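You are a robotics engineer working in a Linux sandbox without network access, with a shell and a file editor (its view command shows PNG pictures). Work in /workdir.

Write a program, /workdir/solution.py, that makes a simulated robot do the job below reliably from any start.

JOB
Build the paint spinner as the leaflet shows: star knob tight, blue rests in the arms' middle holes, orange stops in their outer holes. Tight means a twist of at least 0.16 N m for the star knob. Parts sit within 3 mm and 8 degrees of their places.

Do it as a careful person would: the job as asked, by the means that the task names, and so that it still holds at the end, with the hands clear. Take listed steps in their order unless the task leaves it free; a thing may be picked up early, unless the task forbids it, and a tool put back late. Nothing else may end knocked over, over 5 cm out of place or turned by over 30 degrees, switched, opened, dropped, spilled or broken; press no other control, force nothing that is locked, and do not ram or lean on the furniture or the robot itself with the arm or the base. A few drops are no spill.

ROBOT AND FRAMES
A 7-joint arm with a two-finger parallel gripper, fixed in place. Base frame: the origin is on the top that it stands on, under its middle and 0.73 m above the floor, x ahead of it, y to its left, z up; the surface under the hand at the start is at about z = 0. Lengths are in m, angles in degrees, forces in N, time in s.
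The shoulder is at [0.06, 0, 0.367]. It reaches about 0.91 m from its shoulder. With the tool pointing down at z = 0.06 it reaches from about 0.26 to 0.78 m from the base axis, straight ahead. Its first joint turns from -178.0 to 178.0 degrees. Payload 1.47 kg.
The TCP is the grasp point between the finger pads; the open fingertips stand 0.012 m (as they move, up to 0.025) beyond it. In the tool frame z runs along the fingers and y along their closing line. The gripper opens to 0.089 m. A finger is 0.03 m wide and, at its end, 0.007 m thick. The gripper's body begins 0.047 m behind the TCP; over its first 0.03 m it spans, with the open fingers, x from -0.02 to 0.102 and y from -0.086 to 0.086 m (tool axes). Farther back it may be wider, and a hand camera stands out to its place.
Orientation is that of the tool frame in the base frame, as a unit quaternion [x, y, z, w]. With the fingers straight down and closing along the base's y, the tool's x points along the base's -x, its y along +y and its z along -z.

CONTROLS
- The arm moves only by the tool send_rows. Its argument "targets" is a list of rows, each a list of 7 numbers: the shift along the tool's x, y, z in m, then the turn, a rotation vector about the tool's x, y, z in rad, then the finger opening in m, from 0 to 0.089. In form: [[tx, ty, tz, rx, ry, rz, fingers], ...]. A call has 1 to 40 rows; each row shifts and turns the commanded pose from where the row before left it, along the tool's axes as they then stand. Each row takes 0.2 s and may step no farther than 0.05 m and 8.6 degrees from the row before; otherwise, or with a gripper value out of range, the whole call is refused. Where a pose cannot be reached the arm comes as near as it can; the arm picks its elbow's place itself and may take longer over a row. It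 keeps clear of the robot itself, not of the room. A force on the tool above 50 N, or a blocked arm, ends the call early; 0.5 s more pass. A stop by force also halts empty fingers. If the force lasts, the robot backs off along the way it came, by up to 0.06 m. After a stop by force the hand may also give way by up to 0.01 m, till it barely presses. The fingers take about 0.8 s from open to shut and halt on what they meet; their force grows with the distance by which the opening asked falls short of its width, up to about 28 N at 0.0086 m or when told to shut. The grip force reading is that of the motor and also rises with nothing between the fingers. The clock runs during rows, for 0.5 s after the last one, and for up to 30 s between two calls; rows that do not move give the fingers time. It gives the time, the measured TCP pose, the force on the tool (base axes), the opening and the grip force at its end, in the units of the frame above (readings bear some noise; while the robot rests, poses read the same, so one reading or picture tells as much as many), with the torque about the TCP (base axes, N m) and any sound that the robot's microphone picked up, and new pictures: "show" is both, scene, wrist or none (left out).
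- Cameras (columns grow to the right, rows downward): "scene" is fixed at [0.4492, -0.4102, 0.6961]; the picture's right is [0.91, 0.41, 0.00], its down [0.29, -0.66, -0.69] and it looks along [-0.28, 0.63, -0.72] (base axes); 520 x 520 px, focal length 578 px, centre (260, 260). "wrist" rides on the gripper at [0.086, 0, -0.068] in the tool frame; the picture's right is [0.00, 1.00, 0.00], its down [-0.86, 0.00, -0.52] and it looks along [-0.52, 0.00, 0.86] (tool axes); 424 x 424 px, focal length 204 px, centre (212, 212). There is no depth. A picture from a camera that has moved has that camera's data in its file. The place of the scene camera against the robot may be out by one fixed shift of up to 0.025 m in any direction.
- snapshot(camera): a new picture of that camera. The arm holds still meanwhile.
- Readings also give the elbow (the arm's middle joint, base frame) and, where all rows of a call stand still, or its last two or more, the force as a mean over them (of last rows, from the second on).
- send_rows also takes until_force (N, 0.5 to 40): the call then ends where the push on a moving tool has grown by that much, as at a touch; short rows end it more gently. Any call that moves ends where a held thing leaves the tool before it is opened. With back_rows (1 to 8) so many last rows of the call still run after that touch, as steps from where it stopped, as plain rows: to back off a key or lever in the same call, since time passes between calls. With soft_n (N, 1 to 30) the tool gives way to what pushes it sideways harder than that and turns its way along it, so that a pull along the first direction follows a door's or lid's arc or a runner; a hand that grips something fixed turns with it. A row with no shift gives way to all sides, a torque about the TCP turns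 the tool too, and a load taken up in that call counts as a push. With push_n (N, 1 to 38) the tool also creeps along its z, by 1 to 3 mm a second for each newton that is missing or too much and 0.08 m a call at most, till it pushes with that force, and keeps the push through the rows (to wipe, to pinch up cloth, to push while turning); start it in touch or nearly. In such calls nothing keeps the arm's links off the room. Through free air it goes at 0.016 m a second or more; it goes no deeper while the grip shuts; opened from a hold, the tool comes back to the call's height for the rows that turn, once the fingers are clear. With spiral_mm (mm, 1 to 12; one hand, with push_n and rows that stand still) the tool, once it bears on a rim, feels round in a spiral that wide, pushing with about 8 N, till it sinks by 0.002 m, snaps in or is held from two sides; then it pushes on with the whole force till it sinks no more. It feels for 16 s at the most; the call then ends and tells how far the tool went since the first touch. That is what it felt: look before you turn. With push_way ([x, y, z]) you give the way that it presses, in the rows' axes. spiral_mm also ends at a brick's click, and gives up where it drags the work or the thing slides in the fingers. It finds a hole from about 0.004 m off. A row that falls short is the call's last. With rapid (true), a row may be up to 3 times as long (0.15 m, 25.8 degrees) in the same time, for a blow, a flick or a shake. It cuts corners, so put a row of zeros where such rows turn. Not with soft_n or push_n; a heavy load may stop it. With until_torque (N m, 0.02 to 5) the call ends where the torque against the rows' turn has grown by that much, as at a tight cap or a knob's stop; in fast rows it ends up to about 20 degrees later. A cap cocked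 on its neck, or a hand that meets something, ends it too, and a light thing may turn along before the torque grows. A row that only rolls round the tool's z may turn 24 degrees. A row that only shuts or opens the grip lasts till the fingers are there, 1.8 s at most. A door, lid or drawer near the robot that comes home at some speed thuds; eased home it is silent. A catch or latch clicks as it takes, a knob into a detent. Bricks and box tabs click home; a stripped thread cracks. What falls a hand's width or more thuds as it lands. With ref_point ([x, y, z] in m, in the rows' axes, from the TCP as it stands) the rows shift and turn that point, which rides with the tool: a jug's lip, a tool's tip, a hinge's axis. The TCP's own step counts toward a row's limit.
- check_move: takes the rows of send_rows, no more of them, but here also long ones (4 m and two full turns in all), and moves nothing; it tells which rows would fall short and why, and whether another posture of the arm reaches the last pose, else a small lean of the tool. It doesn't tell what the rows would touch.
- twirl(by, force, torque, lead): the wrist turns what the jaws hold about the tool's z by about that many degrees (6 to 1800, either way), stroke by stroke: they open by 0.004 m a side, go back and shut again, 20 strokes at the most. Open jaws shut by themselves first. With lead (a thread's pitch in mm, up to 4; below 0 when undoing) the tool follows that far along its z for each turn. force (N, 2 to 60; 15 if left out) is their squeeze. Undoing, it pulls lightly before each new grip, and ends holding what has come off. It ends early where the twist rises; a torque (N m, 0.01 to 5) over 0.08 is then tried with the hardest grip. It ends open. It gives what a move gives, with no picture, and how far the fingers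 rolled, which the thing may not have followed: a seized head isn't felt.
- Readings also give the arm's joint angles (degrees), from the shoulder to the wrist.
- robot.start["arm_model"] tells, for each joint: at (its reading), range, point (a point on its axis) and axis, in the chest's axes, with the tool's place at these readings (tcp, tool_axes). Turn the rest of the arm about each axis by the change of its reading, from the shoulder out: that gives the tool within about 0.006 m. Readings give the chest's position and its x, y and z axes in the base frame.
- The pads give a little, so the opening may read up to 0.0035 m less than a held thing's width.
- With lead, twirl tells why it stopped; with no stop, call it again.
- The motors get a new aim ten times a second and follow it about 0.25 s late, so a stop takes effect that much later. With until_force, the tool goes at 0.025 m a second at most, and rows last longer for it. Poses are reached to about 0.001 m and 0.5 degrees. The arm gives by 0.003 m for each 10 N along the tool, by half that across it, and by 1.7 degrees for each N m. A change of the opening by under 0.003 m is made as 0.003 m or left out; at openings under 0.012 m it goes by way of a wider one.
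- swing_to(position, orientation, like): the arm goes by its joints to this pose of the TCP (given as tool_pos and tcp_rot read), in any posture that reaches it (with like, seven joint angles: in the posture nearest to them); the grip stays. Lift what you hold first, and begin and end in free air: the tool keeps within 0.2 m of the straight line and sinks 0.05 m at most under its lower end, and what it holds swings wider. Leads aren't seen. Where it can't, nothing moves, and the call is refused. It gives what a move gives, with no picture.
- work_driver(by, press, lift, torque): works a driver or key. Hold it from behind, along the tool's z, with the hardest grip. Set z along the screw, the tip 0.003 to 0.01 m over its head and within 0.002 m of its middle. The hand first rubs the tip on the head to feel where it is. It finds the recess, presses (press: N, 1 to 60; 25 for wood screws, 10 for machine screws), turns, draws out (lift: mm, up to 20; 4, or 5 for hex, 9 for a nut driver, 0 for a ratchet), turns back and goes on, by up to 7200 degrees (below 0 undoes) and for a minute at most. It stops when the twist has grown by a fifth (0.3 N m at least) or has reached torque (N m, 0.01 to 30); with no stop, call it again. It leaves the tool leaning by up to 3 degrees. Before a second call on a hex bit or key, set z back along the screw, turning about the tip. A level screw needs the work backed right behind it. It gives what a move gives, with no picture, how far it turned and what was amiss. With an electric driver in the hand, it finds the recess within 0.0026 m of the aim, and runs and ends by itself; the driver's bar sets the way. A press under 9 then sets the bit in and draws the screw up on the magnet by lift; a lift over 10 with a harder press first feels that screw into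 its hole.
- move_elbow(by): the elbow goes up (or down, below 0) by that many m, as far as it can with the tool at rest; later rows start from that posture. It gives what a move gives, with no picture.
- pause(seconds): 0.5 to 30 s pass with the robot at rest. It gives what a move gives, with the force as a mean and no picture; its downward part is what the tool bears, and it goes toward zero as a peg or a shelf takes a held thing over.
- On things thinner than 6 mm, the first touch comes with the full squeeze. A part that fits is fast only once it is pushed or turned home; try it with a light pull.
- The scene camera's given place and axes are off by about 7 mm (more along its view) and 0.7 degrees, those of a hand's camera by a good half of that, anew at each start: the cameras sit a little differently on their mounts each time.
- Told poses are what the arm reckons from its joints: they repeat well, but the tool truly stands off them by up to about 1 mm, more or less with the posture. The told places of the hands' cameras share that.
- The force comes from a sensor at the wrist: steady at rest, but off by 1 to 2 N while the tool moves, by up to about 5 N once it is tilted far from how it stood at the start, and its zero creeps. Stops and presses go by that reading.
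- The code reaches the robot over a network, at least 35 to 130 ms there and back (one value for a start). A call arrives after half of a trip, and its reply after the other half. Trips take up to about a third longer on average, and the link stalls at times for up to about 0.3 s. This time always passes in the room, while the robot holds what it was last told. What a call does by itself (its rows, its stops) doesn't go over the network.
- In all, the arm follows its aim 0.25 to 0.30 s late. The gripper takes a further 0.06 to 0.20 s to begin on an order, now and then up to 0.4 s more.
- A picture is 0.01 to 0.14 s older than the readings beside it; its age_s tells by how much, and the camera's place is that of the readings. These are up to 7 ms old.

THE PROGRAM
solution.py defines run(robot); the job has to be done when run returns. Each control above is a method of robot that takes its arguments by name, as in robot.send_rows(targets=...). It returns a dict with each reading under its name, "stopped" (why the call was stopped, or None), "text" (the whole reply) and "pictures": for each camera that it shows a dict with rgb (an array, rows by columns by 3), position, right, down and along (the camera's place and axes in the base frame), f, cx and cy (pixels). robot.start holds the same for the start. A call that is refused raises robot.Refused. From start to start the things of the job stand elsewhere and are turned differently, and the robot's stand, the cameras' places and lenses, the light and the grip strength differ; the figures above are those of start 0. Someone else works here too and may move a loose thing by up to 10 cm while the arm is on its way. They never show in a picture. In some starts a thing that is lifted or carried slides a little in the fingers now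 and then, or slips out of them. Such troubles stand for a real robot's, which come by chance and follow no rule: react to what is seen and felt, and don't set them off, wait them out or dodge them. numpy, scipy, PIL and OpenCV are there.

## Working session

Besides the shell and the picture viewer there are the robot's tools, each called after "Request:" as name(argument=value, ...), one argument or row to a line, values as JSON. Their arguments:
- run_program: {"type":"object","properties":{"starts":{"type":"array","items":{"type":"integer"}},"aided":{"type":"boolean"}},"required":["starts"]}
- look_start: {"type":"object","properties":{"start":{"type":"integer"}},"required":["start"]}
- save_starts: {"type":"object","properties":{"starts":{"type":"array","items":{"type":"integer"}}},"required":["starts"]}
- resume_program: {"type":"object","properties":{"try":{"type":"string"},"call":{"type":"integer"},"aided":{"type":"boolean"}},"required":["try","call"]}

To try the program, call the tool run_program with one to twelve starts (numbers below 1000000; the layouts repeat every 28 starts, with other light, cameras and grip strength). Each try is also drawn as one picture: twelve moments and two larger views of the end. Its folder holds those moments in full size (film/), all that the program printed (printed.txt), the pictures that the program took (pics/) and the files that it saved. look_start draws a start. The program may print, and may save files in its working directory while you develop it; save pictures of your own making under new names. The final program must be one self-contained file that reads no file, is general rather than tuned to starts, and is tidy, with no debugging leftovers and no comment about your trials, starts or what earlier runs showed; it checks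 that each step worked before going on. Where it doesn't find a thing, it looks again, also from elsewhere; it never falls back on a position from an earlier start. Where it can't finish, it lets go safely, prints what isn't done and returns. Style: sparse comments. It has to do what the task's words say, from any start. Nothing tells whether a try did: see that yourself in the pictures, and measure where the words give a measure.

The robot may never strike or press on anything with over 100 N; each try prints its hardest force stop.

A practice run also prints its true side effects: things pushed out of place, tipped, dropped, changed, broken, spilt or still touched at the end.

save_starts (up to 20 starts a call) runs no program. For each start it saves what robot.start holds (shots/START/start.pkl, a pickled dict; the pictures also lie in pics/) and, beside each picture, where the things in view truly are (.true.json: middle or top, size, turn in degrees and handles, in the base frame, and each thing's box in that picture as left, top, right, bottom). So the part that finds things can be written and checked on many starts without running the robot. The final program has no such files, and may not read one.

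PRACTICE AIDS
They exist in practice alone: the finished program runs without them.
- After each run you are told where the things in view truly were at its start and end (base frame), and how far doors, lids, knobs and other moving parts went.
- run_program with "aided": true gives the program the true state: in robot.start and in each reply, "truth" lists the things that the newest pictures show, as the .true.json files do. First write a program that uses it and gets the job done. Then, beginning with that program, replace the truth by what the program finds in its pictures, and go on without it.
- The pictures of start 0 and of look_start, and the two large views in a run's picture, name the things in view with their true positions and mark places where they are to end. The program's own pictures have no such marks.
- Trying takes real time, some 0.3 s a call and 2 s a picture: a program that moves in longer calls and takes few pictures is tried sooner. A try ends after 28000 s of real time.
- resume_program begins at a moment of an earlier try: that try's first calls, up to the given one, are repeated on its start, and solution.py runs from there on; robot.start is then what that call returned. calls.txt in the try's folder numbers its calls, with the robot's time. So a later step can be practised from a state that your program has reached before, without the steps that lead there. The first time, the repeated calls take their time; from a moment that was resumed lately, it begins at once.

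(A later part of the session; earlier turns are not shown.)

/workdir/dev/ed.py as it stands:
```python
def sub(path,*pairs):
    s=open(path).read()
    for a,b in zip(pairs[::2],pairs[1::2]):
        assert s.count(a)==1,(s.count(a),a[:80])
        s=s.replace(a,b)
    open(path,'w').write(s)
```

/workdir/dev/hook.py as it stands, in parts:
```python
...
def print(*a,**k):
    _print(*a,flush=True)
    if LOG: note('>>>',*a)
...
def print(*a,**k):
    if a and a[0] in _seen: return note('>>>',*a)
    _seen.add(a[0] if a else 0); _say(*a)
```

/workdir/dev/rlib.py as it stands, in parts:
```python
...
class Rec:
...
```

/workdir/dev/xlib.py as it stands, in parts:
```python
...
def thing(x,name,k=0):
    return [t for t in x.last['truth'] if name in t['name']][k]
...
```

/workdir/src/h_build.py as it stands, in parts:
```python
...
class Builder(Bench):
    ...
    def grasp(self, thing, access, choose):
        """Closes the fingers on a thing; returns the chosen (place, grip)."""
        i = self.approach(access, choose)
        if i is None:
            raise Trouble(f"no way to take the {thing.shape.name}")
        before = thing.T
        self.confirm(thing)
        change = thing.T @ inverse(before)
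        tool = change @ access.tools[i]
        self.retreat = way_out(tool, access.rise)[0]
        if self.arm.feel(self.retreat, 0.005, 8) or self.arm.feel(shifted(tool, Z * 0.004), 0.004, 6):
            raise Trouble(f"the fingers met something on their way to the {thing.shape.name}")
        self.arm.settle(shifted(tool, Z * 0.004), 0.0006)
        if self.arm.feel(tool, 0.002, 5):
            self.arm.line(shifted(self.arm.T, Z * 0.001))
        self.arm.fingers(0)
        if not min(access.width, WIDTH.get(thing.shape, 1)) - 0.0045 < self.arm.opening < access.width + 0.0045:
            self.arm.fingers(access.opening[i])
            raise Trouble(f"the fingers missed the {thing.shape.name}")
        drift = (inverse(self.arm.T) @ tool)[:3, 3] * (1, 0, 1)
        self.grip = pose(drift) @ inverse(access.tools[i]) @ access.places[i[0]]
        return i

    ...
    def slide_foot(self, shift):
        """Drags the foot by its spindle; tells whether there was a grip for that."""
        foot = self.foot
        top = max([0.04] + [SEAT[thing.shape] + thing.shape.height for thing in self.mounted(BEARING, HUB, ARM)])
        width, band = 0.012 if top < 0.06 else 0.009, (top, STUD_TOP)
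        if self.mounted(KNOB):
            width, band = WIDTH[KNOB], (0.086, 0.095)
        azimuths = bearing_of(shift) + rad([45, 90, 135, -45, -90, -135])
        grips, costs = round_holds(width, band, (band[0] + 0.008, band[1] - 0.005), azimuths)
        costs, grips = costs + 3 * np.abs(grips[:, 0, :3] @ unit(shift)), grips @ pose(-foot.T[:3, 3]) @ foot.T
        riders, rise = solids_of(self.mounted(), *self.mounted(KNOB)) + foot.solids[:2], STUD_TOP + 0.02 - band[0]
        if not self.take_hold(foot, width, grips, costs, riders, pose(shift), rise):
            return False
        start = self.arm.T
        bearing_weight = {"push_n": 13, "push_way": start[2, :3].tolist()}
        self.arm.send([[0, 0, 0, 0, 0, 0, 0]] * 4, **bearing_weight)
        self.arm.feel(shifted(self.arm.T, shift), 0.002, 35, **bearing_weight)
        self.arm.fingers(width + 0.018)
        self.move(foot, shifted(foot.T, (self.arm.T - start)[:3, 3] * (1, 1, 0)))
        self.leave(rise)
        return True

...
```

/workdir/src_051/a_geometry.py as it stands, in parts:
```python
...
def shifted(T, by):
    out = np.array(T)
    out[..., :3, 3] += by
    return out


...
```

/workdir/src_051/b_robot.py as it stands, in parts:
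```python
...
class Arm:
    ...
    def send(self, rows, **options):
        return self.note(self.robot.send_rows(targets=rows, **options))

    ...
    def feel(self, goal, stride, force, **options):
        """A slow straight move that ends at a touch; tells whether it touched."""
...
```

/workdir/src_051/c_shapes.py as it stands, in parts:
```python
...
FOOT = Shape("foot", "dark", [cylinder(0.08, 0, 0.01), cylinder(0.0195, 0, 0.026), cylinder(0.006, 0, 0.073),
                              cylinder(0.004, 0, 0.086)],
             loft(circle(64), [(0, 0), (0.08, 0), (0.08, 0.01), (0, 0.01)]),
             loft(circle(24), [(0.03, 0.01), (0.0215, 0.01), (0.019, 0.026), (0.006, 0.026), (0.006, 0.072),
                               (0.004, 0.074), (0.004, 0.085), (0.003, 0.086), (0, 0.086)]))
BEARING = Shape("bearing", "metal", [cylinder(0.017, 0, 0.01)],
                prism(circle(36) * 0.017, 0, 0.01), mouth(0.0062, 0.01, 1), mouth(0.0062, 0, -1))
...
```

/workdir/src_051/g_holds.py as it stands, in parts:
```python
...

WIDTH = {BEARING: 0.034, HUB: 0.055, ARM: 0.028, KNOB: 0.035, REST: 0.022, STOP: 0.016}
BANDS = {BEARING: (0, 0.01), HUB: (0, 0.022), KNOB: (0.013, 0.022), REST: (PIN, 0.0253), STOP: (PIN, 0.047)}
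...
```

Request:
run_program(
  starts=[138,133],
  aided=true,
)

```text
start 138: the program ran to its end; ended at 130 s after 76 calls; force stops 0; side effects: none; picture: runs/053_start138/film.png
truly, at the start (base frame, m): spinner foot middle [0.226, 0.184, 0.043], turned -45.0 degrees; thrust bearing middle [0.021, 0.276, 0.013], turned -48.0 degrees; spinner hub middle [0.093, 0.313, 0.024], turned -50.0 degrees; spinner arm middle [0.021, 0.413, 0.015], turned 40.0 degrees; spinner arm middle [0.057, 0.371, 0.015], turned 40.0 degrees; blue canvas rest middle [0.314, -0.094, 0.017], turned 99.0 degrees; blue canvas rest middle [0.331, 0.013, 0.027], turned -42.0 degrees; blue canvas rest middle [0.436, 0.001, 0.017], turned -50.0 degrees; blue canvas rest middle [0.395, 0.084, 0.027], turned -42.0 degrees; orange canvas stop middle [0.336, -0.056, 0.034], turned -42.0 degrees; orange canvas stop middle [0.368, -0.02, 0.034], turned -42.0 degrees; orange canvas stop middle [0.4, 0.015, 0.034], turned -42.0 degrees; orange canvas stop middle [0.456, 0.109, 0.008], turned 132.0 degrees; star knob middle [0.177, 0.339, 0.02], turned 132.0 degrees; red tea towel middle [0.56, -0.097, 0.019], its own corners [[0.561, -0.046, 0.001], [0.475, -0.085, 0.024], [0.479, -0.14, 0.003], [0.655, -0.185, 0.001]], 33% lying open; peg board middle [0.366, 0.014, 0.011], turned -42.0 degrees
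truly, at the end (base frame, m): spinner foot middle [0.313, 0.188, 0.043], turned -42.0 degrees; thrust bearing middle [0.313, 0.188, 0.031], turned -98.0 degrees; spinner hub middle [0.093, 0.313, 0.024], turned -50.0 degrees; spinner arm middle [0.021, 0.413, 0.015], turned 40.0 degrees; spinner arm middle [0.057, 0.371, 0.015], turned 40.0 degrees; blue canvas rest middle [0.314, -0.094, 0.017], turned 99.0 degrees; blue canvas rest middle [0.331, 0.013, 0.027], turned -42.0 degrees; blue canvas rest middle [0.395, 0.084, 0.027], turned -42.0 degrees; orange canvas stop middle [0.336, -0.056, 0.034], turned -42.0 degrees; orange canvas stop middle [0.368, -0.02, 0.034], turned -42.0 degrees; star knob middle [0.177, 0.339, 0.02], turned 132.0 degrees; peg board middle [0.366, 0.014, 0.011], turned -42.0 degrees; spinner leaflet middle [0.509, 0.278, 0.133], turned -48.0 degrees; spinner parts board middle [0.065, 0.362, 0.004], turned -50.0 degrees; red tea towel middle [0.56, -0.097, 0.019], its own corners [[0.561, -0.046, 0.001], [0.475, -0.085, 0.024], [0.479, -0.14, 0.003], [0.655, -0.185, 0.001]], 33% lying open
END calls 76 pictures 26

start 133: the program ran to its end; ended at 166 s after 96 calls; force stops 0; side effects: none; picture: runs/053_start133/film.png
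truly, at the start (base frame, m): spinner foot middle [0.226, 0.184, 0.043], turned -45.0 degrees; thrust bearing middle [0.038, 0.245, 0.013], turned -39.0 degrees; spinner hub middle [0.087, 0.309, 0.024], turned -39.0 degrees; spinner arm middle [0.008, 0.417, 0.015], turned 50.0 degrees; spinner arm middle [0.041, 0.359, 0.015], turned 51.0 degrees; blue canvas rest middle [0.299, -0.02, 0.027], turned -43.0 degrees; blue canvas rest middle [0.332, 0.015, 0.027], turned -43.0 degrees; blue canvas rest middle [0.365, 0.05, 0.027], turned -43.0 degrees; blue canvas rest middle [0.469, 0.026, 0.017], turned -92.0 degrees; orange canvas stop middle [0.335, -0.055, 0.034], turned -43.0 degrees; orange canvas stop middle [0.368, -0.02, 0.034], turned -43.0 degrees; orange canvas stop middle [0.401, 0.015, 0.034], turned -43.0 degrees; orange canvas stop middle [0.434, 0.05, 0.034], turned -43.0 degrees; star knob middle [0.164, 0.429, 0.02], turned 173.0 degrees; peg board middle [0.366, 0.015, 0.011], turned -43.0 degrees; red tea towel middle [0.56, -0.097, 0.019], its own corners [[0.561, -0.046, 0.001], [0.475, -0.085, 0.024], [0.479, -0.14, 0.003], [0.655, -0.185, 0.001]], 33% lying open
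truly, at the end (base frame, m): spinner foot middle [0.248, 0.222, 0.043], turned -45.0 degrees; thrust bearing middle [0.248, 0.222, 0.031], turned -78.0 degrees; spinner hub middle [0.087, 0.309, 0.024], turned -39.0 degrees; spinner arm middle [0.008, 0.417, 0.015], turned 50.0 degrees; spinner arm middle [0.041, 0.359, 0.015], turned 51.0 degrees; blue canvas rest middle [0.299, -0.02, 0.027], turned -43.0 degrees; blue canvas rest middle [0.332, 0.015, 0.027], turned -43.0 degrees; blue canvas rest middle [0.469, 0.026, 0.017], turned -92.0 degrees; orange canvas stop middle [0.335, -0.055, 0.034], turned -43.0 degrees; orange canvas stop middle [0.368, -0.02, 0.034], turned -43.0 degrees; orange canvas stop middle [0.401, 0.015, 0.034], turned -43.0 degrees; orange canvas stop middle [0.434, 0.05, 0.034], turned -43.0 degrees; star knob middle [0.164, 0.429, 0.02], turned 173.0 degrees; spinner leaflet middle [0.441, 0.353, 0.133], turned -44.0 degrees; spinner parts board middle [0.05, 0.352, 0.004], turned -39.0 degrees; peg board middle [0.366, 0.015, 0.011], turned -43.0 degrees
END calls 96 pictures 28
```

```bash
cd /workdir; cut -c1-200 runs/053_start138/log.txt; echo; cut -c1-200 runs/053_start133/log.txt; cat dev/rlib.py | head -40; grep -h "grasp foot" runs/0[345]*/log.txt | awk '{print $NF}' | sort | uniq -c
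```

```text
[21 37s]  identify arm 3 0.46 err [1.2 0.2 0. ] tilt 180/180 yaw 0.9 true [ 57. 371.  15.]
[27 47s]  identify arm 3 0.48 err [-2.2 -0.5  2.3] tilt 0/0 yaw 0.6 true [ 21. 413.  15.]
[31 54s]  identify foot 2 0.05 err [-96.6  -9.2   3. ] tilt 0/0 true [313. 188.  43.]
[31 54s] camera [ 1.2 -2.4 -1.3] [-0.  -0.   0.3]
[31 54s] stock {} leaflet 5 cloths 8
[35 74s]  spinner 2 False err [-85.9  -5.2   2.1] tilt 0/0
[35 74s]  spinner 1 True err [-0.3 -0.3  0.2] tilt 0/0
[39 79s]  spinner 2 True err [-0.9 -0.3  0.2] tilt 0/0
[44 86s]  identify bearing 2 0.46 err [ 0.  -0.9 -0.5] tilt 0/0 true [ 21. 276.  13.]
[46 89s]  identify bearing 3 0.54 err [ 0.1 -0.8 -0.5] tilt 0/0 true [ 21. 276.  13.]
[50 94s]  confirm err [ 0.2 -0.7 -0.4] tilt 0/0 true [ 21. 276.  13.]
[58 104s]  grasp bearing tool az 91 lean 0 side 0 grip [ 1.2  0.  26.5] pitch 0.0 w 0.0331
[64 111s]  in hand 0.67 err [-0.9 -0.8 -0.8] tilt 1/0 tool az 40 lean 0 side -0 grip [ 0.5 -0.2 27. ] pitch -0.4 w 0.0331
[64 111s]  spinner 1 True err [-0.8 -0.2  0.1] tilt 0/0
[69 122s]  lower True -0.7 [0.5, -0.2, 0.0] [ 0. -0.  0.]
[76 130s]  spinner 2 True err [-0.6 -0.   0.2] tilt 0/0
[76 130s]  seat bearing -0.7 0.66 err [-0.9 -0.1 -0.4] tilt 0/0 true [313. 188.  31.]
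[76 130s] MOUNTED bearing
>>> END calls 76 pictures 26

[22 42s]  identify arm 3 0.58 err [0.1 0.8 0. ] tilt 180/180 yaw -0.1 true [ 41. 359.  15.]
[29 52s]  identify arm 3 0.59 err [-0.3  0.7  0.3] tilt 0/0 yaw 0.2 true [  8. 417.  15.]
[33 59s]  identify foot 2 0.52 err [0.6 0.3 0.7] tilt 0/0 true [226. 184.  43.]
[33 59s] camera [-0.7  2.3 -1.7] [-0.5  0.3  0.2]
[33 59s] stock {} leaflet 5 cloths 6
[37 80s]  spinner 2 True err [ 0.2  0.1 -0. ] tilt 0/0
[41 84s]  confirm err [ 0.4  0.2 -0.2] tilt 0/0 true [226. 184.  43.]
[47 94s]  grasp foot tool az -30 lean -0 side -0 grip [ 0.  -0.  73.1] pitch 0.2 w 0.0116
[52 106s]  slid [23.  39.8  0. ] 0 err [23.1 39.5 -0.2] tilt 0/0 true [226. 184.  43.]
[56 110s]  spinner 2 True err [0.3 0.3 0.1] tilt 0/0
[60 114s]  identify bearing 2 0.46 err [-0.   0.7 -0.1] tilt 0/0 true [ 38. 245.  13.]
[62 116s]  identify bearing 3 0.42 err [-0.1  0.6 -0.3] tilt 0/0 true [ 38. 245.  13.]
[65 122s]  identify bearing 3 0.43 err [ 0.1  0.8 -0.1] tilt 0/0 true [ 38. 245.  13.]
[70 128s]  confirm err [ 0.5  0.5 -0.1] tilt 0/0 true [ 38. 245.  13.]
[74 134s]  grasp bearing tool az 88 lean -15 side -0 grip [ 6.9  0.  28.4] pitch -15.0 w 0.0336
[81 143s]  in hand 0.67 err [-0.1  0.1  0.1] tilt 1/0 tool az 50 lean -15 side -0 grip [ 6.1  0.  28.8] pitch -14.5 w 0.0336
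[81 143s]  spinner 1 True err [-0.1  0.2 -0.1] tilt 0/0
   stop 89 send_rows stopped in row 3: the force on the tool changed by [-0.1, 0.3, 0.4] [0.2489, 0.2234, 0.055]
[89 156s]  lower True -0.3 [-0.1, 0.3, 0.4] [ 0. -0.  0.]
[96 166s]  spinner 2 True err [0.5 0.3 0.1] tilt 0/0
[96 166s]  seat bearing 0.2 0.62 err [0.5 0.6 0.3] tilt 0/0 true [248. 222.  31.]
[96 166s] MOUNTED bearing
>>> END calls 96 pictures 28
exec(open('dev/vlib.py').read())
_tp=true_pose
exec(compile(open('dev/hook.py').read(),'dev/hook.py','exec'))
class Rec:
    def __init__(s,name):
        d=pickle.load(open(f'runs/{name}/rec.pkl','rb')); s.log,s.states,s.start=d['log'],d['states'],d['start']
    def reply(s,n):
        r=s.log[n-1][2]
        if isinstance(r,dict) and r.get('pictures'): r={**r,'pictures':{c:{**p,'rgb':cv2.imdecode(p['rgb'],1)} for c,p in r['pictures'].items()}}
        return r
    def last(s,n): return ([s.start]+[r for _,_,r in s.log[:n] if isinstance(r,dict) and 'tool_pos' in r])[-1]
    def snaps(s,a=0,b=None): return [i+1 for i,(n,_,_) in enumerate(s.log) if n=='snapshot' and a<=i+1<=(b or 1e9)]
    def bench(s,n):
        """builder in the state of the last step at or before call n, with a robot that replays from there"""
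        k=max(k for k in s.states if k<=n); rec=s
        class Robot:
            class Refused(Exception): pass
            start={**s.last(k),'pictures':s.start['pictures']}; n=k
            def __getattr__(r,name):
                def call(**kw):
                    r.n+=1
                    if r.n>len(rec.log) or rec.log[r.n-1][0]!=name: print('diverged',r.n,name); raise KeyboardInterrupt
                    if isinstance(rec.log[r.n-1][2],str): raise r.Refused(rec.log[r.n-1][2])
                    return rec.reply(r.n)
                return call
        p=Proxy(Robot()); p.n=k; b=Builder(p); restore(b,s.states[k]); return b
    def view(s,n,b):
        l=s.last(n); return View(s.reply(n)['pictures']['wrist'],pose(l['tool_pos'],Rotation.from_quat(l['tcp_rot']).as_rotvec()),l['width'],b.mount,b.balance)
    def truth(s,n,shape,near):
        return _tp(min((t for t in s.log[n-1][2]['truth'] if KIND.get(t['name']) is shape),key=lambda t:norm(np.array(t['centre'])-near)))
print=_print
     13 0.0115
     10 0.0116
      1 0.0117
      3 0.0118
      6 0.0119
     23 0.012
      6 0.0121
      1 0.0122
      1 0.0345
      1 0.0348
```

```bash
cd /workdir; cat > solution.py <<'E'
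def run(robot):
    s = robot.start
    print({k: s.get(k) for k in ("time_s", "tool_pos", "tcp_rot", "width", "grip_force", "contact_force", "stopped")})
    r = robot.pause(seconds=1)
    print({k: r.get(k) for k in ("time_s", "tool_pos", "width", "grip_force", "contact_force", "stopped")})
    r = robot.snapshot(camera="wrist")
    print([(t["name"], t["centre"]) for t in r["truth"] if "foot" in t["name"]])
E
```

```text
(no output)
```

Request:
resume_program(
  try="052_start138",
  call=44,
  aided=true,
)

```text
start 138: the program ran to its end; ended at 93 s after 2 calls; force stops 0; side effects: none; picture: runs/054_start138/film.png
truly, at the start (base frame, m): spinner foot middle [0.226, 0.184, 0.043], turned -45.0 degrees; thrust bearing middle [0.021, 0.276, 0.013], turned -48.0 degrees; spinner hub middle [0.093, 0.313, 0.024], turned -50.0 degrees; spinner arm middle [0.021, 0.413, 0.015], turned 40.0 degrees; spinner arm middle [0.057, 0.371, 0.015], turned 40.0 degrees; blue canvas rest middle [0.314, -0.094, 0.017], turned 99.0 degrees; blue canvas rest middle [0.331, 0.013, 0.027], turned -42.0 degrees; blue canvas rest middle [0.436, 0.001, 0.017], turned -50.0 degrees; blue canvas rest middle [0.395, 0.084, 0.027], turned -42.0 degrees; orange canvas stop middle [0.336, -0.056, 0.034], turned -42.0 degrees; orange canvas stop middle [0.368, -0.02, 0.034], turned -42.0 degrees; orange canvas stop middle [0.4, 0.015, 0.034], turned -42.0 degrees; orange canvas stop middle [0.456, 0.109, 0.008], turned 132.0 degrees; star knob middle [0.177, 0.339, 0.02], turned 132.0 degrees; red tea towel middle [0.56, -0.097, 0.019], its own corners [[0.561, -0.046, 0.001], [0.475, -0.085, 0.024], [0.479, -0.14, 0.003], [0.655, -0.185, 0.001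]], 33% lying open; peg board middle [0.366, 0.014, 0.011], turned -42.0 degrees
truly, at the end (base frame, m): spinner foot middle [0.192, 0.222, 0.043], turned -43.0 degrees; thrust bearing middle [0.021, 0.276, 0.013], turned -48.0 degrees; spinner hub middle [0.093, 0.313, 0.024], turned -50.0 degrees; spinner arm middle [0.021, 0.413, 0.015], turned 40.0 degrees; spinner arm middle [0.057, 0.371, 0.015], turned 40.0 degrees; blue canvas rest middle [0.314, -0.094, 0.017], turned 99.0 degrees; blue canvas rest middle [0.331, 0.013, 0.027], turned -42.0 degrees; orange canvas stop middle [0.336, -0.056, 0.034], turned -42.0 degrees; orange canvas stop middle [0.368, -0.02, 0.034], turned -42.0 degrees; orange canvas stop middle [0.4, 0.015, 0.034], turned -42.0 degrees; orange canvas stop middle [0.456, 0.109, 0.008], turned 132.0 degrees; star knob middle [0.177, 0.339, 0.02], turned 132.0 degrees; peg board middle [0.366, 0.014, 0.011], turned -42.0 degrees; spinner parts board middle [0.065, 0.362, 0.004], turned -50.0 degrees; spinner leaflet middle [0.509, 0.278, 0.133], turned -48.0 degrees; red tea towel middle [0.56, -0.097, 0.019], its own corners [[0.561, -0.046, 0.001], [0.475, -0.085, 0.024], [0.479, -0.14, 0.003], [0.655, -0.185, 0.001]], 33% lying open
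{'time_s': 91.2, 'tool_pos': [0.2252, 0.1824, 0.0729], 'tcp_rot': [0.382, 0.924, -0.004, 0.003], 'width': 0.0, 'grip_force': 17.1, 'contact_force': [0.0, 0.0, -0.2], 'stopped': None}
{'time_s': 92.8, 'tool_pos': [0.2252, 0.1825, 0.0729], 'width': 0.0, 'grip_force': 17.4, 'contact_force': [0.1, 0.0, -0.2], 'stopped': None}
[('spinner foot', [0.192, 0.222, 0.043])]
```

Request:
resume_program(
  try="052_start138",
  call=65,
  aided=true,
)

```text
start 138: the program ran to its end; ended at 121 s after 2 calls; force stops 0; side effects: none; picture: runs/055_start138/film.png
truly, at the start (base frame, m): spinner foot middle [0.226, 0.184, 0.043], turned -45.0 degrees; thrust bearing middle [0.021, 0.276, 0.013], turned -48.0 degrees; spinner hub middle [0.093, 0.313, 0.024], turned -50.0 degrees; spinner arm middle [0.021, 0.413, 0.015], turned 40.0 degrees; spinner arm middle [0.057, 0.371, 0.015], turned 40.0 degrees; blue canvas rest middle [0.314, -0.094, 0.017], turned 99.0 degrees; blue canvas rest middle [0.331, 0.013, 0.027], turned -42.0 degrees; blue canvas rest middle [0.436, 0.001, 0.017], turned -50.0 degrees; blue canvas rest middle [0.395, 0.084, 0.027], turned -42.0 degrees; orange canvas stop middle [0.336, -0.056, 0.034], turned -42.0 degrees; orange canvas stop middle [0.368, -0.02, 0.034], turned -42.0 degrees; orange canvas stop middle [0.4, 0.015, 0.034], turned -42.0 degrees; orange canvas stop middle [0.456, 0.109, 0.008], turned 132.0 degrees; star knob middle [0.177, 0.339, 0.02], turned 132.0 degrees; red tea towel middle [0.56, -0.097, 0.019], its own corners [[0.561, -0.046, 0.001], [0.475, -0.085, 0.024], [0.479, -0.14, 0.003], [0.655, -0.185, 0.001]], 33% lying open; peg board middle [0.366, 0.014, 0.011], turned -42.0 degrees
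truly, at the end (base frame, m): spinner foot middle [0.192, 0.222, 0.043], turned -43.0 degrees; thrust bearing middle [0.021, 0.276, 0.013], turned -48.0 degrees; spinner hub middle [0.093, 0.313, 0.024], turned -50.0 degrees; spinner arm middle [0.021, 0.413, 0.015], turned 40.0 degrees; spinner arm middle [0.057, 0.371, 0.015], turned 40.0 degrees; blue canvas rest middle [0.314, -0.094, 0.017], turned 99.0 degrees; blue canvas rest middle [0.331, 0.013, 0.027], turned -42.0 degrees; blue canvas rest middle [0.436, 0.001, 0.017], turned -50.0 degrees; blue canvas rest middle [0.395, 0.084, 0.027], turned -42.0 degrees; orange canvas stop middle [0.336, -0.056, 0.034], turned -42.0 degrees; orange canvas stop middle [0.368, -0.02, 0.034], turned -42.0 degrees; orange canvas stop middle [0.4, 0.015, 0.034], turned -42.0 degrees; orange canvas stop middle [0.456, 0.109, 0.008], turned 132.0 degrees; star knob middle [0.177, 0.339, 0.02], turned 132.0 degrees; spinner parts board middle [0.065, 0.362, 0.004], turned -50.0 degrees; peg board middle [0.366, 0.014, 0.011], turned -42.0 degrees
{'time_s': 119.6, 'tool_pos': [0.1915, 0.2207, 0.0989], 'tcp_rot': [0.706, 0.708, 0.0, 0.001], 'width': 0.0261, 'grip_force': 0.2, 'contact_force': [0.1, -0.4, 0.4], 'stopped': None}
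{'time_s': 121.2, 'tool_pos': [0.1915, 0.2207, 0.0989], 'width': 0.0261, 'grip_force': 0.1, 'contact_force': [0.2, -0.4, 0.4], 'stopped': None}
[('spinner foot', [0.192, 0.222, 0.043])]
```

```bash
cd /workdir; ls runs/052_start138/pics | grep png | head -40 | tr '\n' ' '; cat runs/052_start138/pics/039_wrist.json 2>/dev/null | head -c 600; sed -n 1,60p dev/vlib.py
```

```text
000_scene.png 000_wrist.png 003_wrist.png 006_wrist.png 008_wrist.png 010_wrist.png 012_wrist.png 015_wrist.png 017_wrist.png 020_wrist.png 022_wrist.png 025_wrist.png 028_wrist.png 030_wrist.png 033_wrist.png 035_wrist.png 038_wrist.png 041_wrist.png 043_wrist.png 048_wrist.png 061_wrist.png 064_wrist.png 066_wrist.png 068_wrist.png 073_wrist.png 085_wrist.png 089_wrist.png 093_wrist.png 109_wrist.png 124_wrist.png 128_wrist.png 130_wrist.png 132_wrist.png 137_wrist.png 153_wrist.png 155_wrist.png 159_wrist.png 175_wrist.png 177_wrist.png 181_wrist.png import glob,pickle,time,sys,os,warnings
for _f in sorted(glob.glob('src/*.py')): exec(compile(open(_f).read(),_f,'exec'))
from PIL import Image, ImageDraw
np.set_printoptions(precision=2,suppress=True,linewidth=200)
MOUNTS=pickle.load(open('dev/mounts_c.pkl','rb')) if os.path.exists('dev/mounts_c.pkl') else {}
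SETS=sorted(glob.glob('runs/00[89]_start*/data.pkl'),key=lambda f:int(f.split('start')[1].split('/')[0]))
def sno(f): return int(f.split('start')[1].split('/')[0])
KIND={'spinner foot':FOOT,'thrust bearing':BEARING,'spinner hub':HUB,'spinner arm':ARM,'star knob':KNOB,'blue canvas rest':REST,'orange canvas stop':STOP,'spinner parts board':PARTS_BOARD,'peg board':PEG_BOARD}
def true_pose(t):
    sh=KIND[t['name']]; yaw=rad(t['yaw']+(90 if 'board' in t['name'] else 30 if 'knob' in t['name'] else 0))
    return pose(t['centre'],Z*yaw)@spin(X,rad(t['tilt']))@pose(-sh.middle)
def load(f,mount=None,bal=None):
    d=pickle.load(open(f,'rb')); m=(MOUNTS.get(f,CAMERA) if mount is None else mount).copy()
    if bal is None: bal=grey_balance([s['pic'] for s in d['shots'][:8]]) if 'grey_balance' in globals() else np.ones(3)
    for s in d['shots']: s['view']=View(s['pic'],s['T'],s['w'],m,bal)
    d['mount']=m; return d
def overlay(view,items,blockers=(),size=280,half=None,gamma=0.7):
    sh,T=items[0]; c=carry(T,sh.middle[None]); uv=view.pixels(c)[0][0]; z=carry(inverse(view.camera),c)[0,2]
    r=half or max(sh.radius*2,sh.height)*0.8/z*204; k=size/2/r
    A=np.array([[k,0,size/2-k*uv[0]],[0,k,size/2-k*uv[1]]])
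    im=cv2.warpAffine(view.fine,A,(size,size),flags=cv2.INTER_CUBIC); im=np.ascontiguousarray((np.clip(im/255,0,1)**gamma*255).astype('u1'))
    for sh,T in items:
        m=Match(sh,T[None],view,list(blockers),2); s=m.support*np.exp(-(m.offset/1.2)**2)
        for p,q in zip(m.uv@A[:,:2].T+A[:,2],s): cv2.circle(im,(int(p[0]*8),int(p[1]*8)),8,(0,255,0) if q>0.3 else (255,0,255),-1,shift=3)
    return im
def sheet(tiles,cols=6,name='pics/m.png'):
    h,w=tiles[0].shape[:2]; W=Image.new('RGB',(w*cols,h*((len(tiles)+cols-1)//cols)))
    for k,t in enumerate(tiles): W.paste(Image.fromarray(t),(k%cols*w,k//cols*h))
    W.save(name)
```

Request:
resume_program(
  try="052_start138",
  call=64,
  aided=true,
)

```text
start 138: the program ran to its end; ended at 120 s after 2 calls; force stops 0; side effects: sp foot is still touched; picture: runs/056_start138/film.png
truly, at the start (base frame, m): spinner foot middle [0.226, 0.184, 0.043], turned -45.0 degrees; thrust bearing middle [0.021, 0.276, 0.013], turned -48.0 degrees; spinner hub middle [0.093, 0.313, 0.024], turned -50.0 degrees; spinner arm middle [0.021, 0.413, 0.015], turned 40.0 degrees; spinner arm middle [0.057, 0.371, 0.015], turned 40.0 degrees; blue canvas rest middle [0.314, -0.094, 0.017], turned 99.0 degrees; blue canvas rest middle [0.331, 0.013, 0.027], turned -42.0 degrees; blue canvas rest middle [0.436, 0.001, 0.017], turned -50.0 degrees; blue canvas rest middle [0.395, 0.084, 0.027], turned -42.0 degrees; orange canvas stop middle [0.336, -0.056, 0.034], turned -42.0 degrees; orange canvas stop middle [0.368, -0.02, 0.034], turned -42.0 degrees; orange canvas stop middle [0.4, 0.015, 0.034], turned -42.0 degrees; orange canvas stop middle [0.456, 0.109, 0.008], turned 132.0 degrees;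 star knob middle [0.177, 0.339, 0.02], turned 132.0 degrees; red tea towel middle [0.56, -0.097, 0.019], its own corners [[0.561, -0.046, 0.001], [0.475, -0.085, 0.024], [0.479, -0.14, 0.003], [0.655, -0.185, 0.001]], 33% lying open; peg board middle [0.366, 0.014, 0.011], turned -42.0 degrees
truly, at the end (base frame, m): spinner foot middle [0.192, 0.222, 0.043], turned -43.0 degrees; thrust bearing middle [0.021, 0.276, 0.013], turned -48.0 degrees; spinner hub middle [0.093, 0.313, 0.024], turned -50.0 degrees; spinner arm middle [0.021, 0.413, 0.015], turned 40.0 degrees; spinner arm middle [0.057, 0.371, 0.015], turned 40.0 degrees; blue canvas rest middle [0.314, -0.094, 0.017], turned 99.0 degrees; blue canvas rest middle [0.331, 0.013, 0.027], turned -42.0 degrees; blue canvas rest middle [0.436, 0.001, 0.017], turned -50.0 degrees; blue canvas rest middle [0.395, 0.084, 0.027], turned -42.0 degrees; orange canvas stop middle [0.336, -0.056, 0.034], turned -42.0 degrees; orange canvas stop middle [0.368, -0.02, 0.034], turned -42.0 degrees; orange canvas stop middle [0.4, 0.015, 0.034], turned -42.0 degrees; orange canvas stop middle [0.456, 0.109, 0.008], turned 132.0 degrees; star knob middle [0.177, 0.339, 0.02], turned 132.0 degrees; spinner parts board middle [0.065, 0.362, 0.004], turned -50.0 degrees; peg board middle [0.366, 0.014, 0.011], turned -42.0 degrees
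{'time_s': 118.4, 'tool_pos': [0.1915, 0.2207, 0.0989], 'tcp_rot': [0.706, 0.708, 0.0, 0.001], 'width': 0.007, 'grip_force': 21.1, 'contact_force': [0.1, -0.5, 0.4], 'stopped': None}
{'time_s': 120.0, 'tool_pos': [0.1915, 0.2207, 0.0989], 'width': 0.007, 'grip_force': 21.4, 'contact_force': [-0.1, -0.6, 0.4], 'stopped': None}
[('spinner foot', [0.192, 0.222, 0.043])]
```

```bash
cd /workdir; python3 - <<'E'
from PIL import Image, ImageDraw
names=['035','038','041','043','048','061']
W=Image.new('RGB',(424*3,424*2))
for k,n in enumerate(names):
    im=Image.open(f'runs/052_start138/pics/{n}_wrist.png').convert('RGB'); ImageDraw.Draw(im).text((5,5),n,fill=(255,0,0)); W.paste(im,(k%3*424,k//3*424))
W.save('pics/m.png')
E
cat runs/052_start138/pics/048_wrist.json | head -c 500
```

```text
{"position": [0.1646, 0.243, 0.2467], "right": [0.7058, 0.7084, -0.0037], "down": [0.6077, -0.6029, 0.517], "along": [0.364, -0.3671, -0.856], "f": 203.9, "cx": 212.0, "cy": 212.0, "age_s": 0.033}
```

View /workdir/pics/m.png

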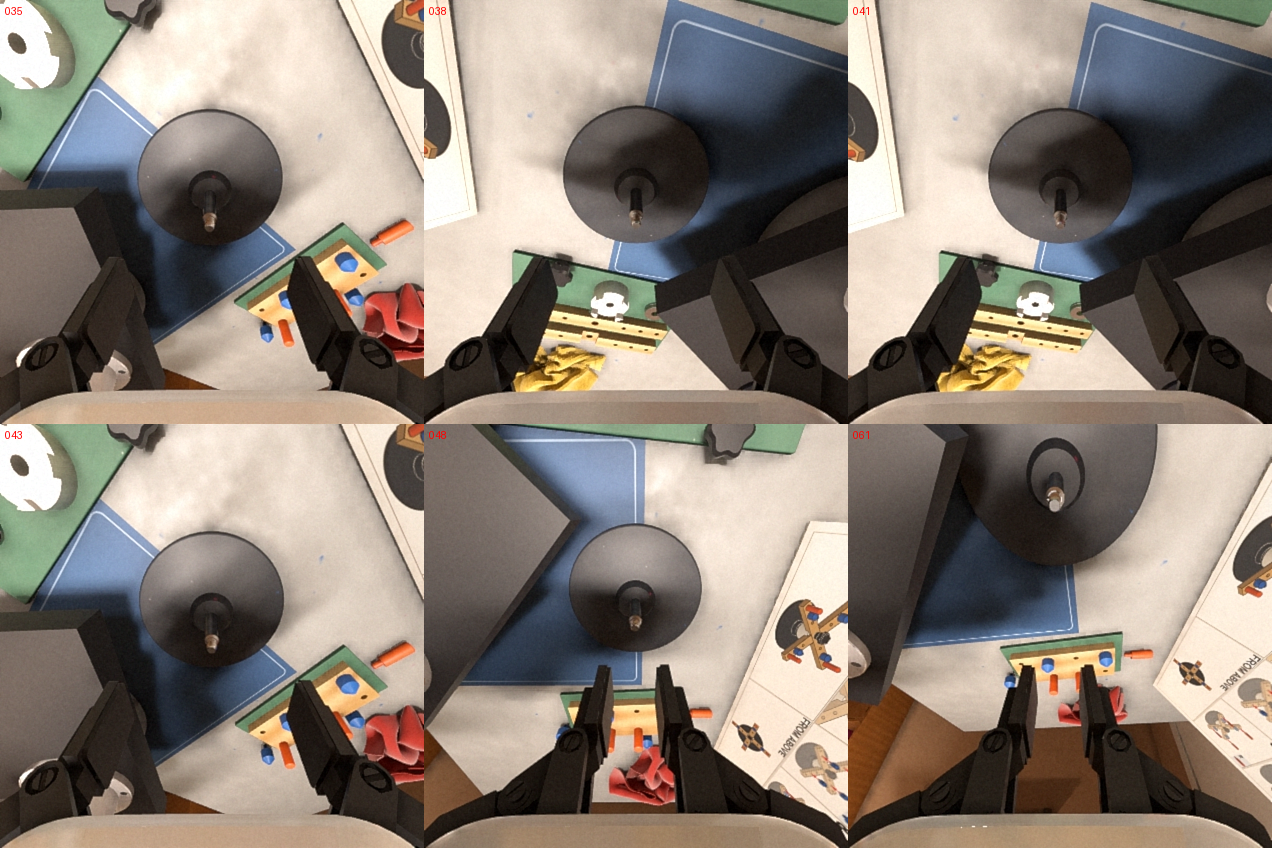

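```bash
cd /workdir; python3 - <<'E'
exec(open('dev/ed.py').read())
sub('src/g_holds.py','WIDTH = {BEARING: 0.034,','WIDTH = {FOOT: 0.008, BEARING: 0.034,')
sub('src/h_build.py','min(access.width, WIDTH.get(thing.shape, 1))','min(access.width, WIDTH[thing.shape])')
E
grep -n "WIDTH\b" src/*.py | grep -v "WIDTH\[" | grep -v LEAFLET
dev/mk.sh "STOP_AT=130
_run=run
def run(robot):
    robot.start={**robot.start,'pictures':robot.snapshot(camera='wrist')['pictures']}
    _run(robot)"
```

```text
src/g_holds.py:3:WIDTH = {FOOT: 0.008, BEARING: 0.034, HUB: 0.055, ARM: 0.028, KNOB: 0.035, REST: 0.022, STOP: 0.016}
```

Request:
resume_program(
  try="052_start138",
  call=48,
  aided=true,
)

```text
start 138: the program ran to its end; ended at 319 s after 138 calls; force stops 0; side effects: none; picture: runs/057_start138/film.png
truly, at the start (base frame, m): spinner foot middle [0.226, 0.184, 0.043], turned -45.0 degrees; thrust bearing middle [0.021, 0.276, 0.013], turned -48.0 degrees; spinner hub middle [0.093, 0.313, 0.024], turned -50.0 degrees; spinner arm middle [0.021, 0.413, 0.015], turned 40.0 degrees; spinner arm middle [0.057, 0.371, 0.015], turned 40.0 degrees; blue canvas rest middle [0.314, -0.094, 0.017], turned 99.0 degrees; blue canvas rest middle [0.331, 0.013, 0.027], turned -42.0 degrees; blue canvas rest middle [0.436, 0.001, 0.017], turned -50.0 degrees; blue canvas rest middle [0.395, 0.084, 0.027], turned -42.0 degrees; orange canvas stop middle [0.336, -0.056, 0.034], turned -42.0 degrees; orange canvas stop middle [0.368, -0.02, 0.034], turned -42.0 degrees; orange canvas stop middle [0.4, 0.015, 0.034], turned -42.0 degrees; orange canvas stop middle [0.456, 0.109, 0.008], turned 132.0 degrees; star knob middle [0.177, 0.339, 0.02],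 turned 132.0 degrees; red tea towel middle [0.56, -0.097, 0.019], its own corners [[0.561, -0.046, 0.001], [0.475, -0.085, 0.024], [0.479, -0.14, 0.003], [0.655, -0.185, 0.001]], 33% lying open; peg board middle [0.366, 0.014, 0.011], turned -42.0 degrees
truly, at the end (base frame, m): spinner foot middle [0.224, 0.24, 0.043], turned -45.0 degrees; thrust bearing middle [0.225, 0.24, 0.031], turned -78.0 degrees; spinner hub middle [0.093, 0.313, 0.024], turned -50.0 degrees; spinner arm middle [0.021, 0.413, 0.015], turned 40.0 degrees; spinner arm middle [0.057, 0.371, 0.015], turned 40.0 degrees; blue canvas rest middle [0.314, -0.094, 0.017], turned 99.0 degrees; blue canvas rest middle [0.331, 0.013, 0.027], turned -42.0 degrees; blue canvas rest middle [0.436, 0.001, 0.017], turned -50.0 degrees; blue canvas rest middle [0.395, 0.084, 0.027], turned -42.0 degrees; orange canvas stop middle [0.336, -0.056, 0.034], turned -42.0 degrees; orange canvas stop middle [0.368, -0.02, 0.034], turned -42.0 degrees; orange canvas stop middle [0.4, 0.015, 0.034], turned -42.0 degrees; star knob middle [0.177, 0.339, 0.02], turned 132.0 degrees; spinner parts board middle [0.065, 0.362, 0.004], turned -50.0 degrees; spinner leaflet middle [0.509, 0.278, 0.133], turned -48.0 degrees; peg board middle [0.366, 0.014, 0.011], turned -42.0 degrees
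END calls 137 pictures 36
```

```bash
cd /workdir; cut -c1-160 runs/057_start138/log.txt | head -40
```

```text
[22 141s]  identify arm 3 0.54 err [-1.2  0.3  2.9] tilt 180/180 yaw 0.5 true [ 57. 371.  15.]
[28 153s]  identify arm 3 0.46 err [-1.5 -1.5  1. ] tilt 0/0 yaw 1.0 true [ 21. 413.  15.]
[32 160s]  identify foot 2 0.40 err [-2.1  0.6  1.6] tilt 0/0 true [192. 222.  43.]
[32 160s] camera [ 1.5 -1.5 -1.4] [ 0.1 -0.1  0.3]
[32 160s] stock {} leaflet 5 cloths 6
[36 177s]  spinner 2 True err [-0.6 -1.3  0.5] tilt 0/0
[40 181s]  confirm err [-0.1 -0.9  0.4] tilt 0/0 true [192. 222.  43.]
[48 193s]  grasp foot tool az 120 lean -1 side 0 grip [-0.9  0.  98.8] pitch -0.2 w 0.007
   stop 50 send_rows stopped in row 8: the held thing left the tool; th [0.5, 0.0, 0.7] [0.2022, 0.2293, 0.1144]
[53 202s]  slid [39.8 23.   0. ] 0 err [11.3  6.6  0.4] tilt 0/0 true [192. 222.  43.]
[57 206s]  spinner 2 False err [7.3 4.6 0.4] tilt 0/0
[57 206s]  spinner 1 True err [-0.3 -1.   0.4] tilt 0/0
[61 211s]  spinner 2 True err [ 0.2 -1.   0.8] tilt 0/0
[65 214s]  confirm err [ 0.1 -1.   0.3] tilt 0/0 true [196. 224.  43.]
[69 222s]  grasp foot tool az 120 lean 0 side 0 grip [ 0.1  0.  98.7] pitch -0.1 w 0.007
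   stop 71 send_rows stopped in row 9: the held thing left the tool; th [0.6, 0.3, 0.7] [0.2091, 0.2329, 0.116]
[74 231s]  slid [33.3 19.2  0. ] 0 err [12.9  8.6  0.3] tilt 0/0 true [196. 224.  43.]
[78 236s]  spinner 2 False err [6.9 5.6 0.3] tilt 0/0
[78 236s]  spinner 1 True err [-0.4 -0.9  0.4] tilt 0/0
[82 241s]  spinner 2 True err [ 0.1 -1.1  0.8] tilt 0/0
[86 245s]  confirm err [ 0.3 -1.1  0.3] tilt 0/0 true [202. 227.  43.]
[94 258s]  grasp foot tool az -60 lean -15 side -0 grip [11.9  0.  68.1] pitch -14.9 w 0.0117
[99 268s]  slid [26.8 15.5  0. ] 0 err [22.3 12.2  0.3] tilt 0/0 true [202. 227.  43.]
[103 273s]  spinner 2 True err [-0.2 -0.9  0.6] tilt 0/0
[108 279s]  identify bearing 2 0.55 err [ 0.1 -0.9  0.5] tilt 0/0 true [ 21. 276.  13.]
[112 282s]  confirm err [ 0.1 -1.1  0.4] tilt 0/0 true [ 21. 276.  13.]
[116 288s]  grasp bearing tool az 92 lean 0 side 0 grip [ 0.2  0.  26.1] pitch 0.0 w 0.0331
[122 295s]  in hand 0.68 err [-0.4 -0.9  0.4] tilt 0/0 tool az 60 lean 0 side -0 grip [-0.   0.  26.2] pitch -0.1 w 0.0331
[122 295s]  spinner 1 True err [-0.5 -1.   0.4] tilt 0/0
[130 309s]  lower True 0.0 [0.2, -0.8, 0.9] [ 0. -0.  0.]
[137 319s]  spinner 2 True err [-0.3 -1.   0.5] tilt 0/0
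[137 319s]  seat bearing -0.2 0.67 err [-0.7 -0.9  0.4] tilt 0/0 true [225. 240.  31.]
[137 319s] MOUNTED bearing
>>> END calls 137 pictures 36
```

```bash
cd /workdir; python3 - <<'E'
exec(open('dev/ed.py').read())
sub('src/h_build.py','''bearing_weight = {"push_n": 13, "push_way"''','''bearing_weight = {"push_n": 13 if self.arm.opening > 0.01 else 4, "push_way"''')
E
dev/mk.sh "STOP_AT=50; VERBOSE=True
_run=run
def run(robot):
    robot.start={**robot.start,'pictures':robot.snapshot(camera='wrist')['pictures']}
    _run(robot)"
```

```text
(no output)
```

Request:
resume_program(
  try="052_start138",
  call=48,
  aided=true,
)

```text
start 138: the program ran to its end; ended at 310 s after 136 calls; force stops 0; side effects: none; picture: runs/058_start138/film.png
truly, at the start (base frame, m): spinner foot middle [0.226, 0.184, 0.043], turned -45.0 degrees; thrust bearing middle [0.021, 0.276, 0.013], turned -48.0 degrees; spinner hub middle [0.093, 0.313, 0.024], turned -50.0 degrees; spinner arm middle [0.021, 0.413, 0.015], turned 40.0 degrees; spinner arm middle [0.057, 0.371, 0.015], turned 40.0 degrees; blue canvas rest middle [0.314, -0.094, 0.017], turned 99.0 degrees; blue canvas rest middle [0.331, 0.013, 0.027], turned -42.0 degrees; blue canvas rest middle [0.436, 0.001, 0.017], turned -50.0 degrees; blue canvas rest middle [0.395, 0.084, 0.027], turned -42.0 degrees; orange canvas stop middle [0.336, -0.056, 0.034], turned -42.0 degrees; orange canvas stop middle [0.368, -0.02, 0.034], turned -42.0 degrees; orange canvas stop middle [0.4, 0.015, 0.034], turned -42.0 degrees; orange canvas stop middle [0.456, 0.109, 0.008], turned 132.0 degrees; star knob middle [0.177, 0.339, 0.02], turned 132.0 degrees; red tea towel middle [0.56, -0.097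, 0.019], its own corners [[0.561, -0.046, 0.001], [0.475, -0.085, 0.024], [0.479, -0.14, 0.003], [0.655, -0.185, 0.001]], 33% lying open; peg board middle [0.366, 0.014, 0.011], turned -42.0 degrees
truly, at the end (base frame, m): spinner foot middle [0.219, 0.236, 0.043], turned -45.0 degrees; thrust bearing middle [0.219, 0.235, 0.031], turned -90.0 degrees; spinner hub middle [0.093, 0.313, 0.024], turned -50.0 degrees; spinner arm middle [0.021, 0.413, 0.015], turned 40.0 degrees; spinner arm middle [0.057, 0.371, 0.015], turned 40.0 degrees; blue canvas rest middle [0.314, -0.094, 0.017], turned 99.0 degrees; blue canvas rest middle [0.331, 0.013, 0.027], turned -42.0 degrees; blue canvas rest middle [0.436, 0.001, 0.017], turned -50.0 degrees; blue canvas rest middle [0.395, 0.084, 0.027], turned -42.0 degrees; orange canvas stop middle [0.336, -0.056, 0.034], turned -42.0 degrees; orange canvas stop middle [0.368, -0.02, 0.034], turned -42.0 degrees; orange canvas stop middle [0.4, 0.015, 0.034], turned -42.0 degrees; star knob middle [0.177, 0.339, 0.02], turned 132.0 degrees; spinner parts board middle [0.065, 0.362, 0.004], turned -50.0 degrees; spinner leaflet middle [0.509, 0.278, 0.133], turned -48.0 degrees; peg board middle [0.366, 0.014, 0.011], turned -42.0 degrees
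END calls 135 pictures 29
```

```bash
cd /workdir; cut -c1-160 runs/058_start138/log.txt | sed -n 6,24p; python3 - <<'E'
exec(open('dev/rlib.py').read())
r=Rec('058_start138')
for i,(n,k,rep) in enumerate(r.log):
    if 'push_n' in k: print(i+1,k['push_n'],len(k['targets']),rep['tool_pos'],rep['contact_force'],rep['width'],rep['grip_force'],rep['stopped'])
E
```

```text
[36 184s]  spinner 2 True err [-0.8 -1.3  0.3] tilt 0/0
[40 188s]  confirm err [-0.6 -1.3  0.2] tilt 0/0 true [192. 222.  43.]
[48 200s]  grasp foot tool az 120 lean 0 side -0 grip [-0.5  0.  98.2] pitch -0.2 w 0.007
   stop 50 send_rows stopped in row 23: the held thing left the tool; t [0.7, 0.2, 0.4] [0.2268, 0.2421, 0.1126]
[53 211s]  slid [39.8 23.   0. ] 0 err [35.  19.4  0.2] tilt 0/0 true [192. 222.  43.]
[57 216s]  spinner 2 False err [8.  5.4 0.2] tilt 0/0
[57 216s]  spinner 1 True err [-0.4 -1.3  0.3] tilt 0/0
[61 220s]  spinner 2 True err [-0.4 -1.3  0.3] tilt 0/0
[66 226s]  identify bearing 2 0.55 err [ 0.2 -1.3 -0.3] tilt 0/0 true [ 21. 276.  13.]
[70 229s]  confirm err [ 0.2 -1.3 -0.3] tilt 0/0 true [ 21. 276.  13.]
[78 240s]  grasp bearing tool az 93 lean 0 side -0 grip [ 0.7 -0.  26.1] pitch 0.0 w 0.0335
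[84 247s]  in hand 0.77 err [-0.7 -0.8 -0.2] tilt 0/0 tool az 45 lean 0 side -0 grip [ 0.7  0.  25.8] pitch -0.4 w 0.0331
[84 247s]  spinner 1 True err [-0.2 -1.5  0. ] tilt 0/0
   stop 90 send_rows stopped in row 14: the force on the tool changed b [0.3, -0.3, 0.6] [0.2186, 0.2349, 0.0978]
   stop 93 send_rows stopped in row 3: the force on the tool changed by [0.6, 0.0, 0.1] [0.2187, 0.235, 0.0975]
   stop 96 send_rows stopped in row 3: the force on the tool changed by [0.5, 0.0, 0.7] [0.219, 0.2345, 0.0973]
   stop 99 send_rows stopped in row 3: the force on the tool changed by [0.8, -0.3, 0.0] [0.2189, 0.2348, 0.0968]
   stop 102 send_rows stopped in row 3: the force on the tool changed by [0.0, 0.1, 0.5] [0.2194, 0.2345, 0.0974]
   stop 105 send_rows stopped in row 3: the force on the tool changed by [0.2, -0.2, 0.6] [0.2193, 0.2352, 0.0972]
49 4 4 [0.1912, 0.2214, 0.0984] [0.9, 0.2, 0.6] 0.007 21.9 None
50 4 23 [0.2268, 0.2421, 0.1126] [0.7, 0.2, 0.4] 0.0 17.5 stopped in row 23: the held thing left the tool; the commanded pose is now the measured one
```

```bash
cd /workdir; python3 - <<'E'
exec(open('dev/ed.py').read())
sub('src/h_build.py','''        bearing_weight = {"push_n": 13 if self.arm.opening > 0.01 else 4, "push_way": start[2, :3].tolist()}
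        self.arm.send([[0, 0, 0, 0, 0, 0, 0]] * 4, **bearing_weight)
        self.arm.feel(shifted(self.arm.T, shift), 0.002, 35, **bearing_weight)
''','''        on_stud = self.arm.opening < 0.01  # too slippery to take any of the foot's weight
        relief = {} if on_stud else {"push_n": 13, "push_way": start[2, :3].tolist()}
        self.arm.send([[0, 0, 0, 0, 0, 0, 0]] * 4, **relief)
        self.arm.feel(shifted(self.arm.T, shift), 0.002, 35, **relief)
''')
E
dev/mk.sh "STOP_AT=50; VERBOSE=True
_run=run
def run(robot):
    robot.start={**robot.start,'pictures':robot.snapshot(camera='wrist')['pictures']}
    _run(robot)"
python3 - <<'E'
exec(open('dev/rlib.py').read())
for name in ('051_start116','051_start121','051_start123','051_start127'):
    r=Rec(name)
    for i,(n,k,rep) in enumerate(r.log):
        if k.get('push_n')==13: print(name,i+1,len(k['targets']),rep['tool_pos'],rep['contact_force'],rep['width'],rep['grip_force'],rep['stopped'])
E
```

```text
051_start116 49 4 [0.2245, 0.1817, 0.0746] [-1.5, -3.0, -11.2] 0.012 20.9 None
051_start116 50 24 [0.257, 0.2143, 0.0868] [-4.3, -3.4, -10.6] 0.012 21.0 None
051_start121 49 4 [0.2246, 0.1817, 0.0731] [-0.3, -3.6, -11.4] 0.012 27.9 None
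051_start121 50 24 [0.2581, 0.2166, 0.0745] [1.0, 0.4, -17.8] 0.012 27.7 None
051_start123 46 4 [0.2256, 0.1826, 0.0754] [0.6, 0.5, -14.0] 0.0116 22.1 None
051_start123 47 23 [0.2471, 0.2189, 0.0943] [-4.3, -6.7, -6.7] 0.0116 21.5 None
051_start127 46 4 [0.2238, 0.1819, 0.0732] [-1.4, -2.6, -12.0] 0.0121 27.4 None
051_start127 47 23 [0.2577, 0.2163, 0.0735] [-3.2, -2.2, -9.9] 0.0121 28.0 None
```

Request:
resume_program(
  try="052_start138",
  call=48,
  aided=true,
)

```text
start 138: the program ran to its end; ended at 303 s after 109 calls; force stops 1, the hardest at 50 N; side effects: none; picture: runs/059_start138/film.png
truly, at the start (base frame, m): spinner foot middle [0.226, 0.184, 0.043], turned -45.0 degrees; thrust bearing middle [0.021, 0.276, 0.013], turned -48.0 degrees; spinner hub middle [0.093, 0.313, 0.024], turned -50.0 degrees; spinner arm middle [0.021, 0.413, 0.015], turned 40.0 degrees; spinner arm middle [0.057, 0.371, 0.015], turned 40.0 degrees; blue canvas rest middle [0.314, -0.094, 0.017], turned 99.0 degrees; blue canvas rest middle [0.331, 0.013, 0.027], turned -42.0 degrees; blue canvas rest middle [0.436, 0.001, 0.017], turned -50.0 degrees; blue canvas rest middle [0.395, 0.084, 0.027], turned -42.0 degrees; orange canvas stop middle [0.336, -0.056, 0.034], turned -42.0 degrees; orange canvas stop middle [0.368, -0.02, 0.034], turned -42.0 degrees; orange canvas stop middle [0.4, 0.015, 0.034], turned -42.0 degrees; orange canvas stop middle [0.456, 0.109, 0.008], turned 132.0 degrees; star knob middle [0.177, 0.339, 0.02], turned 132.0 degrees; red tea towel middle [0.56, -0.097, 0.019], its own corners [[0.561, -0.046, 0.001], [0.475, -0.085, 0.024], [0.479, -0.14, 0.003], [0.655, -0.185, 0.001]], 33% lying open; peg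 board middle [0.366, 0.014, 0.011], turned -42.0 degrees
truly, at the end (base frame, m): spinner foot middle [0.225, 0.24, 0.043], turned -45.0 degrees; thrust bearing middle [0.225, 0.24, 0.031], turned -81.0 degrees; spinner hub middle [0.093, 0.313, 0.024], turned -50.0 degrees; spinner arm middle [0.021, 0.413, 0.015], turned 40.0 degrees; spinner arm middle [0.057, 0.371, 0.015], turned 40.0 degrees; blue canvas rest middle [0.314, -0.094, 0.017], turned 99.0 degrees; blue canvas rest middle [0.331, 0.013, 0.027], turned -42.0 degrees; orange canvas stop middle [0.336, -0.056, 0.034], turned -42.0 degrees; orange canvas stop middle [0.368, -0.02, 0.034], turned -42.0 degrees; orange canvas stop middle [0.4, 0.015, 0.034], turned -42.0 degrees; star knob middle [0.177, 0.339, 0.02], turned 132.0 degrees; spinner parts board middle [0.065, 0.362, 0.004], turned -50.0 degrees; peg board middle [0.366, 0.014, 0.011], turned -42.0 degrees; spinner leaflet middle [0.509, 0.278, 0.133], turned -48.0 degrees
END calls 108 pictures 29
```

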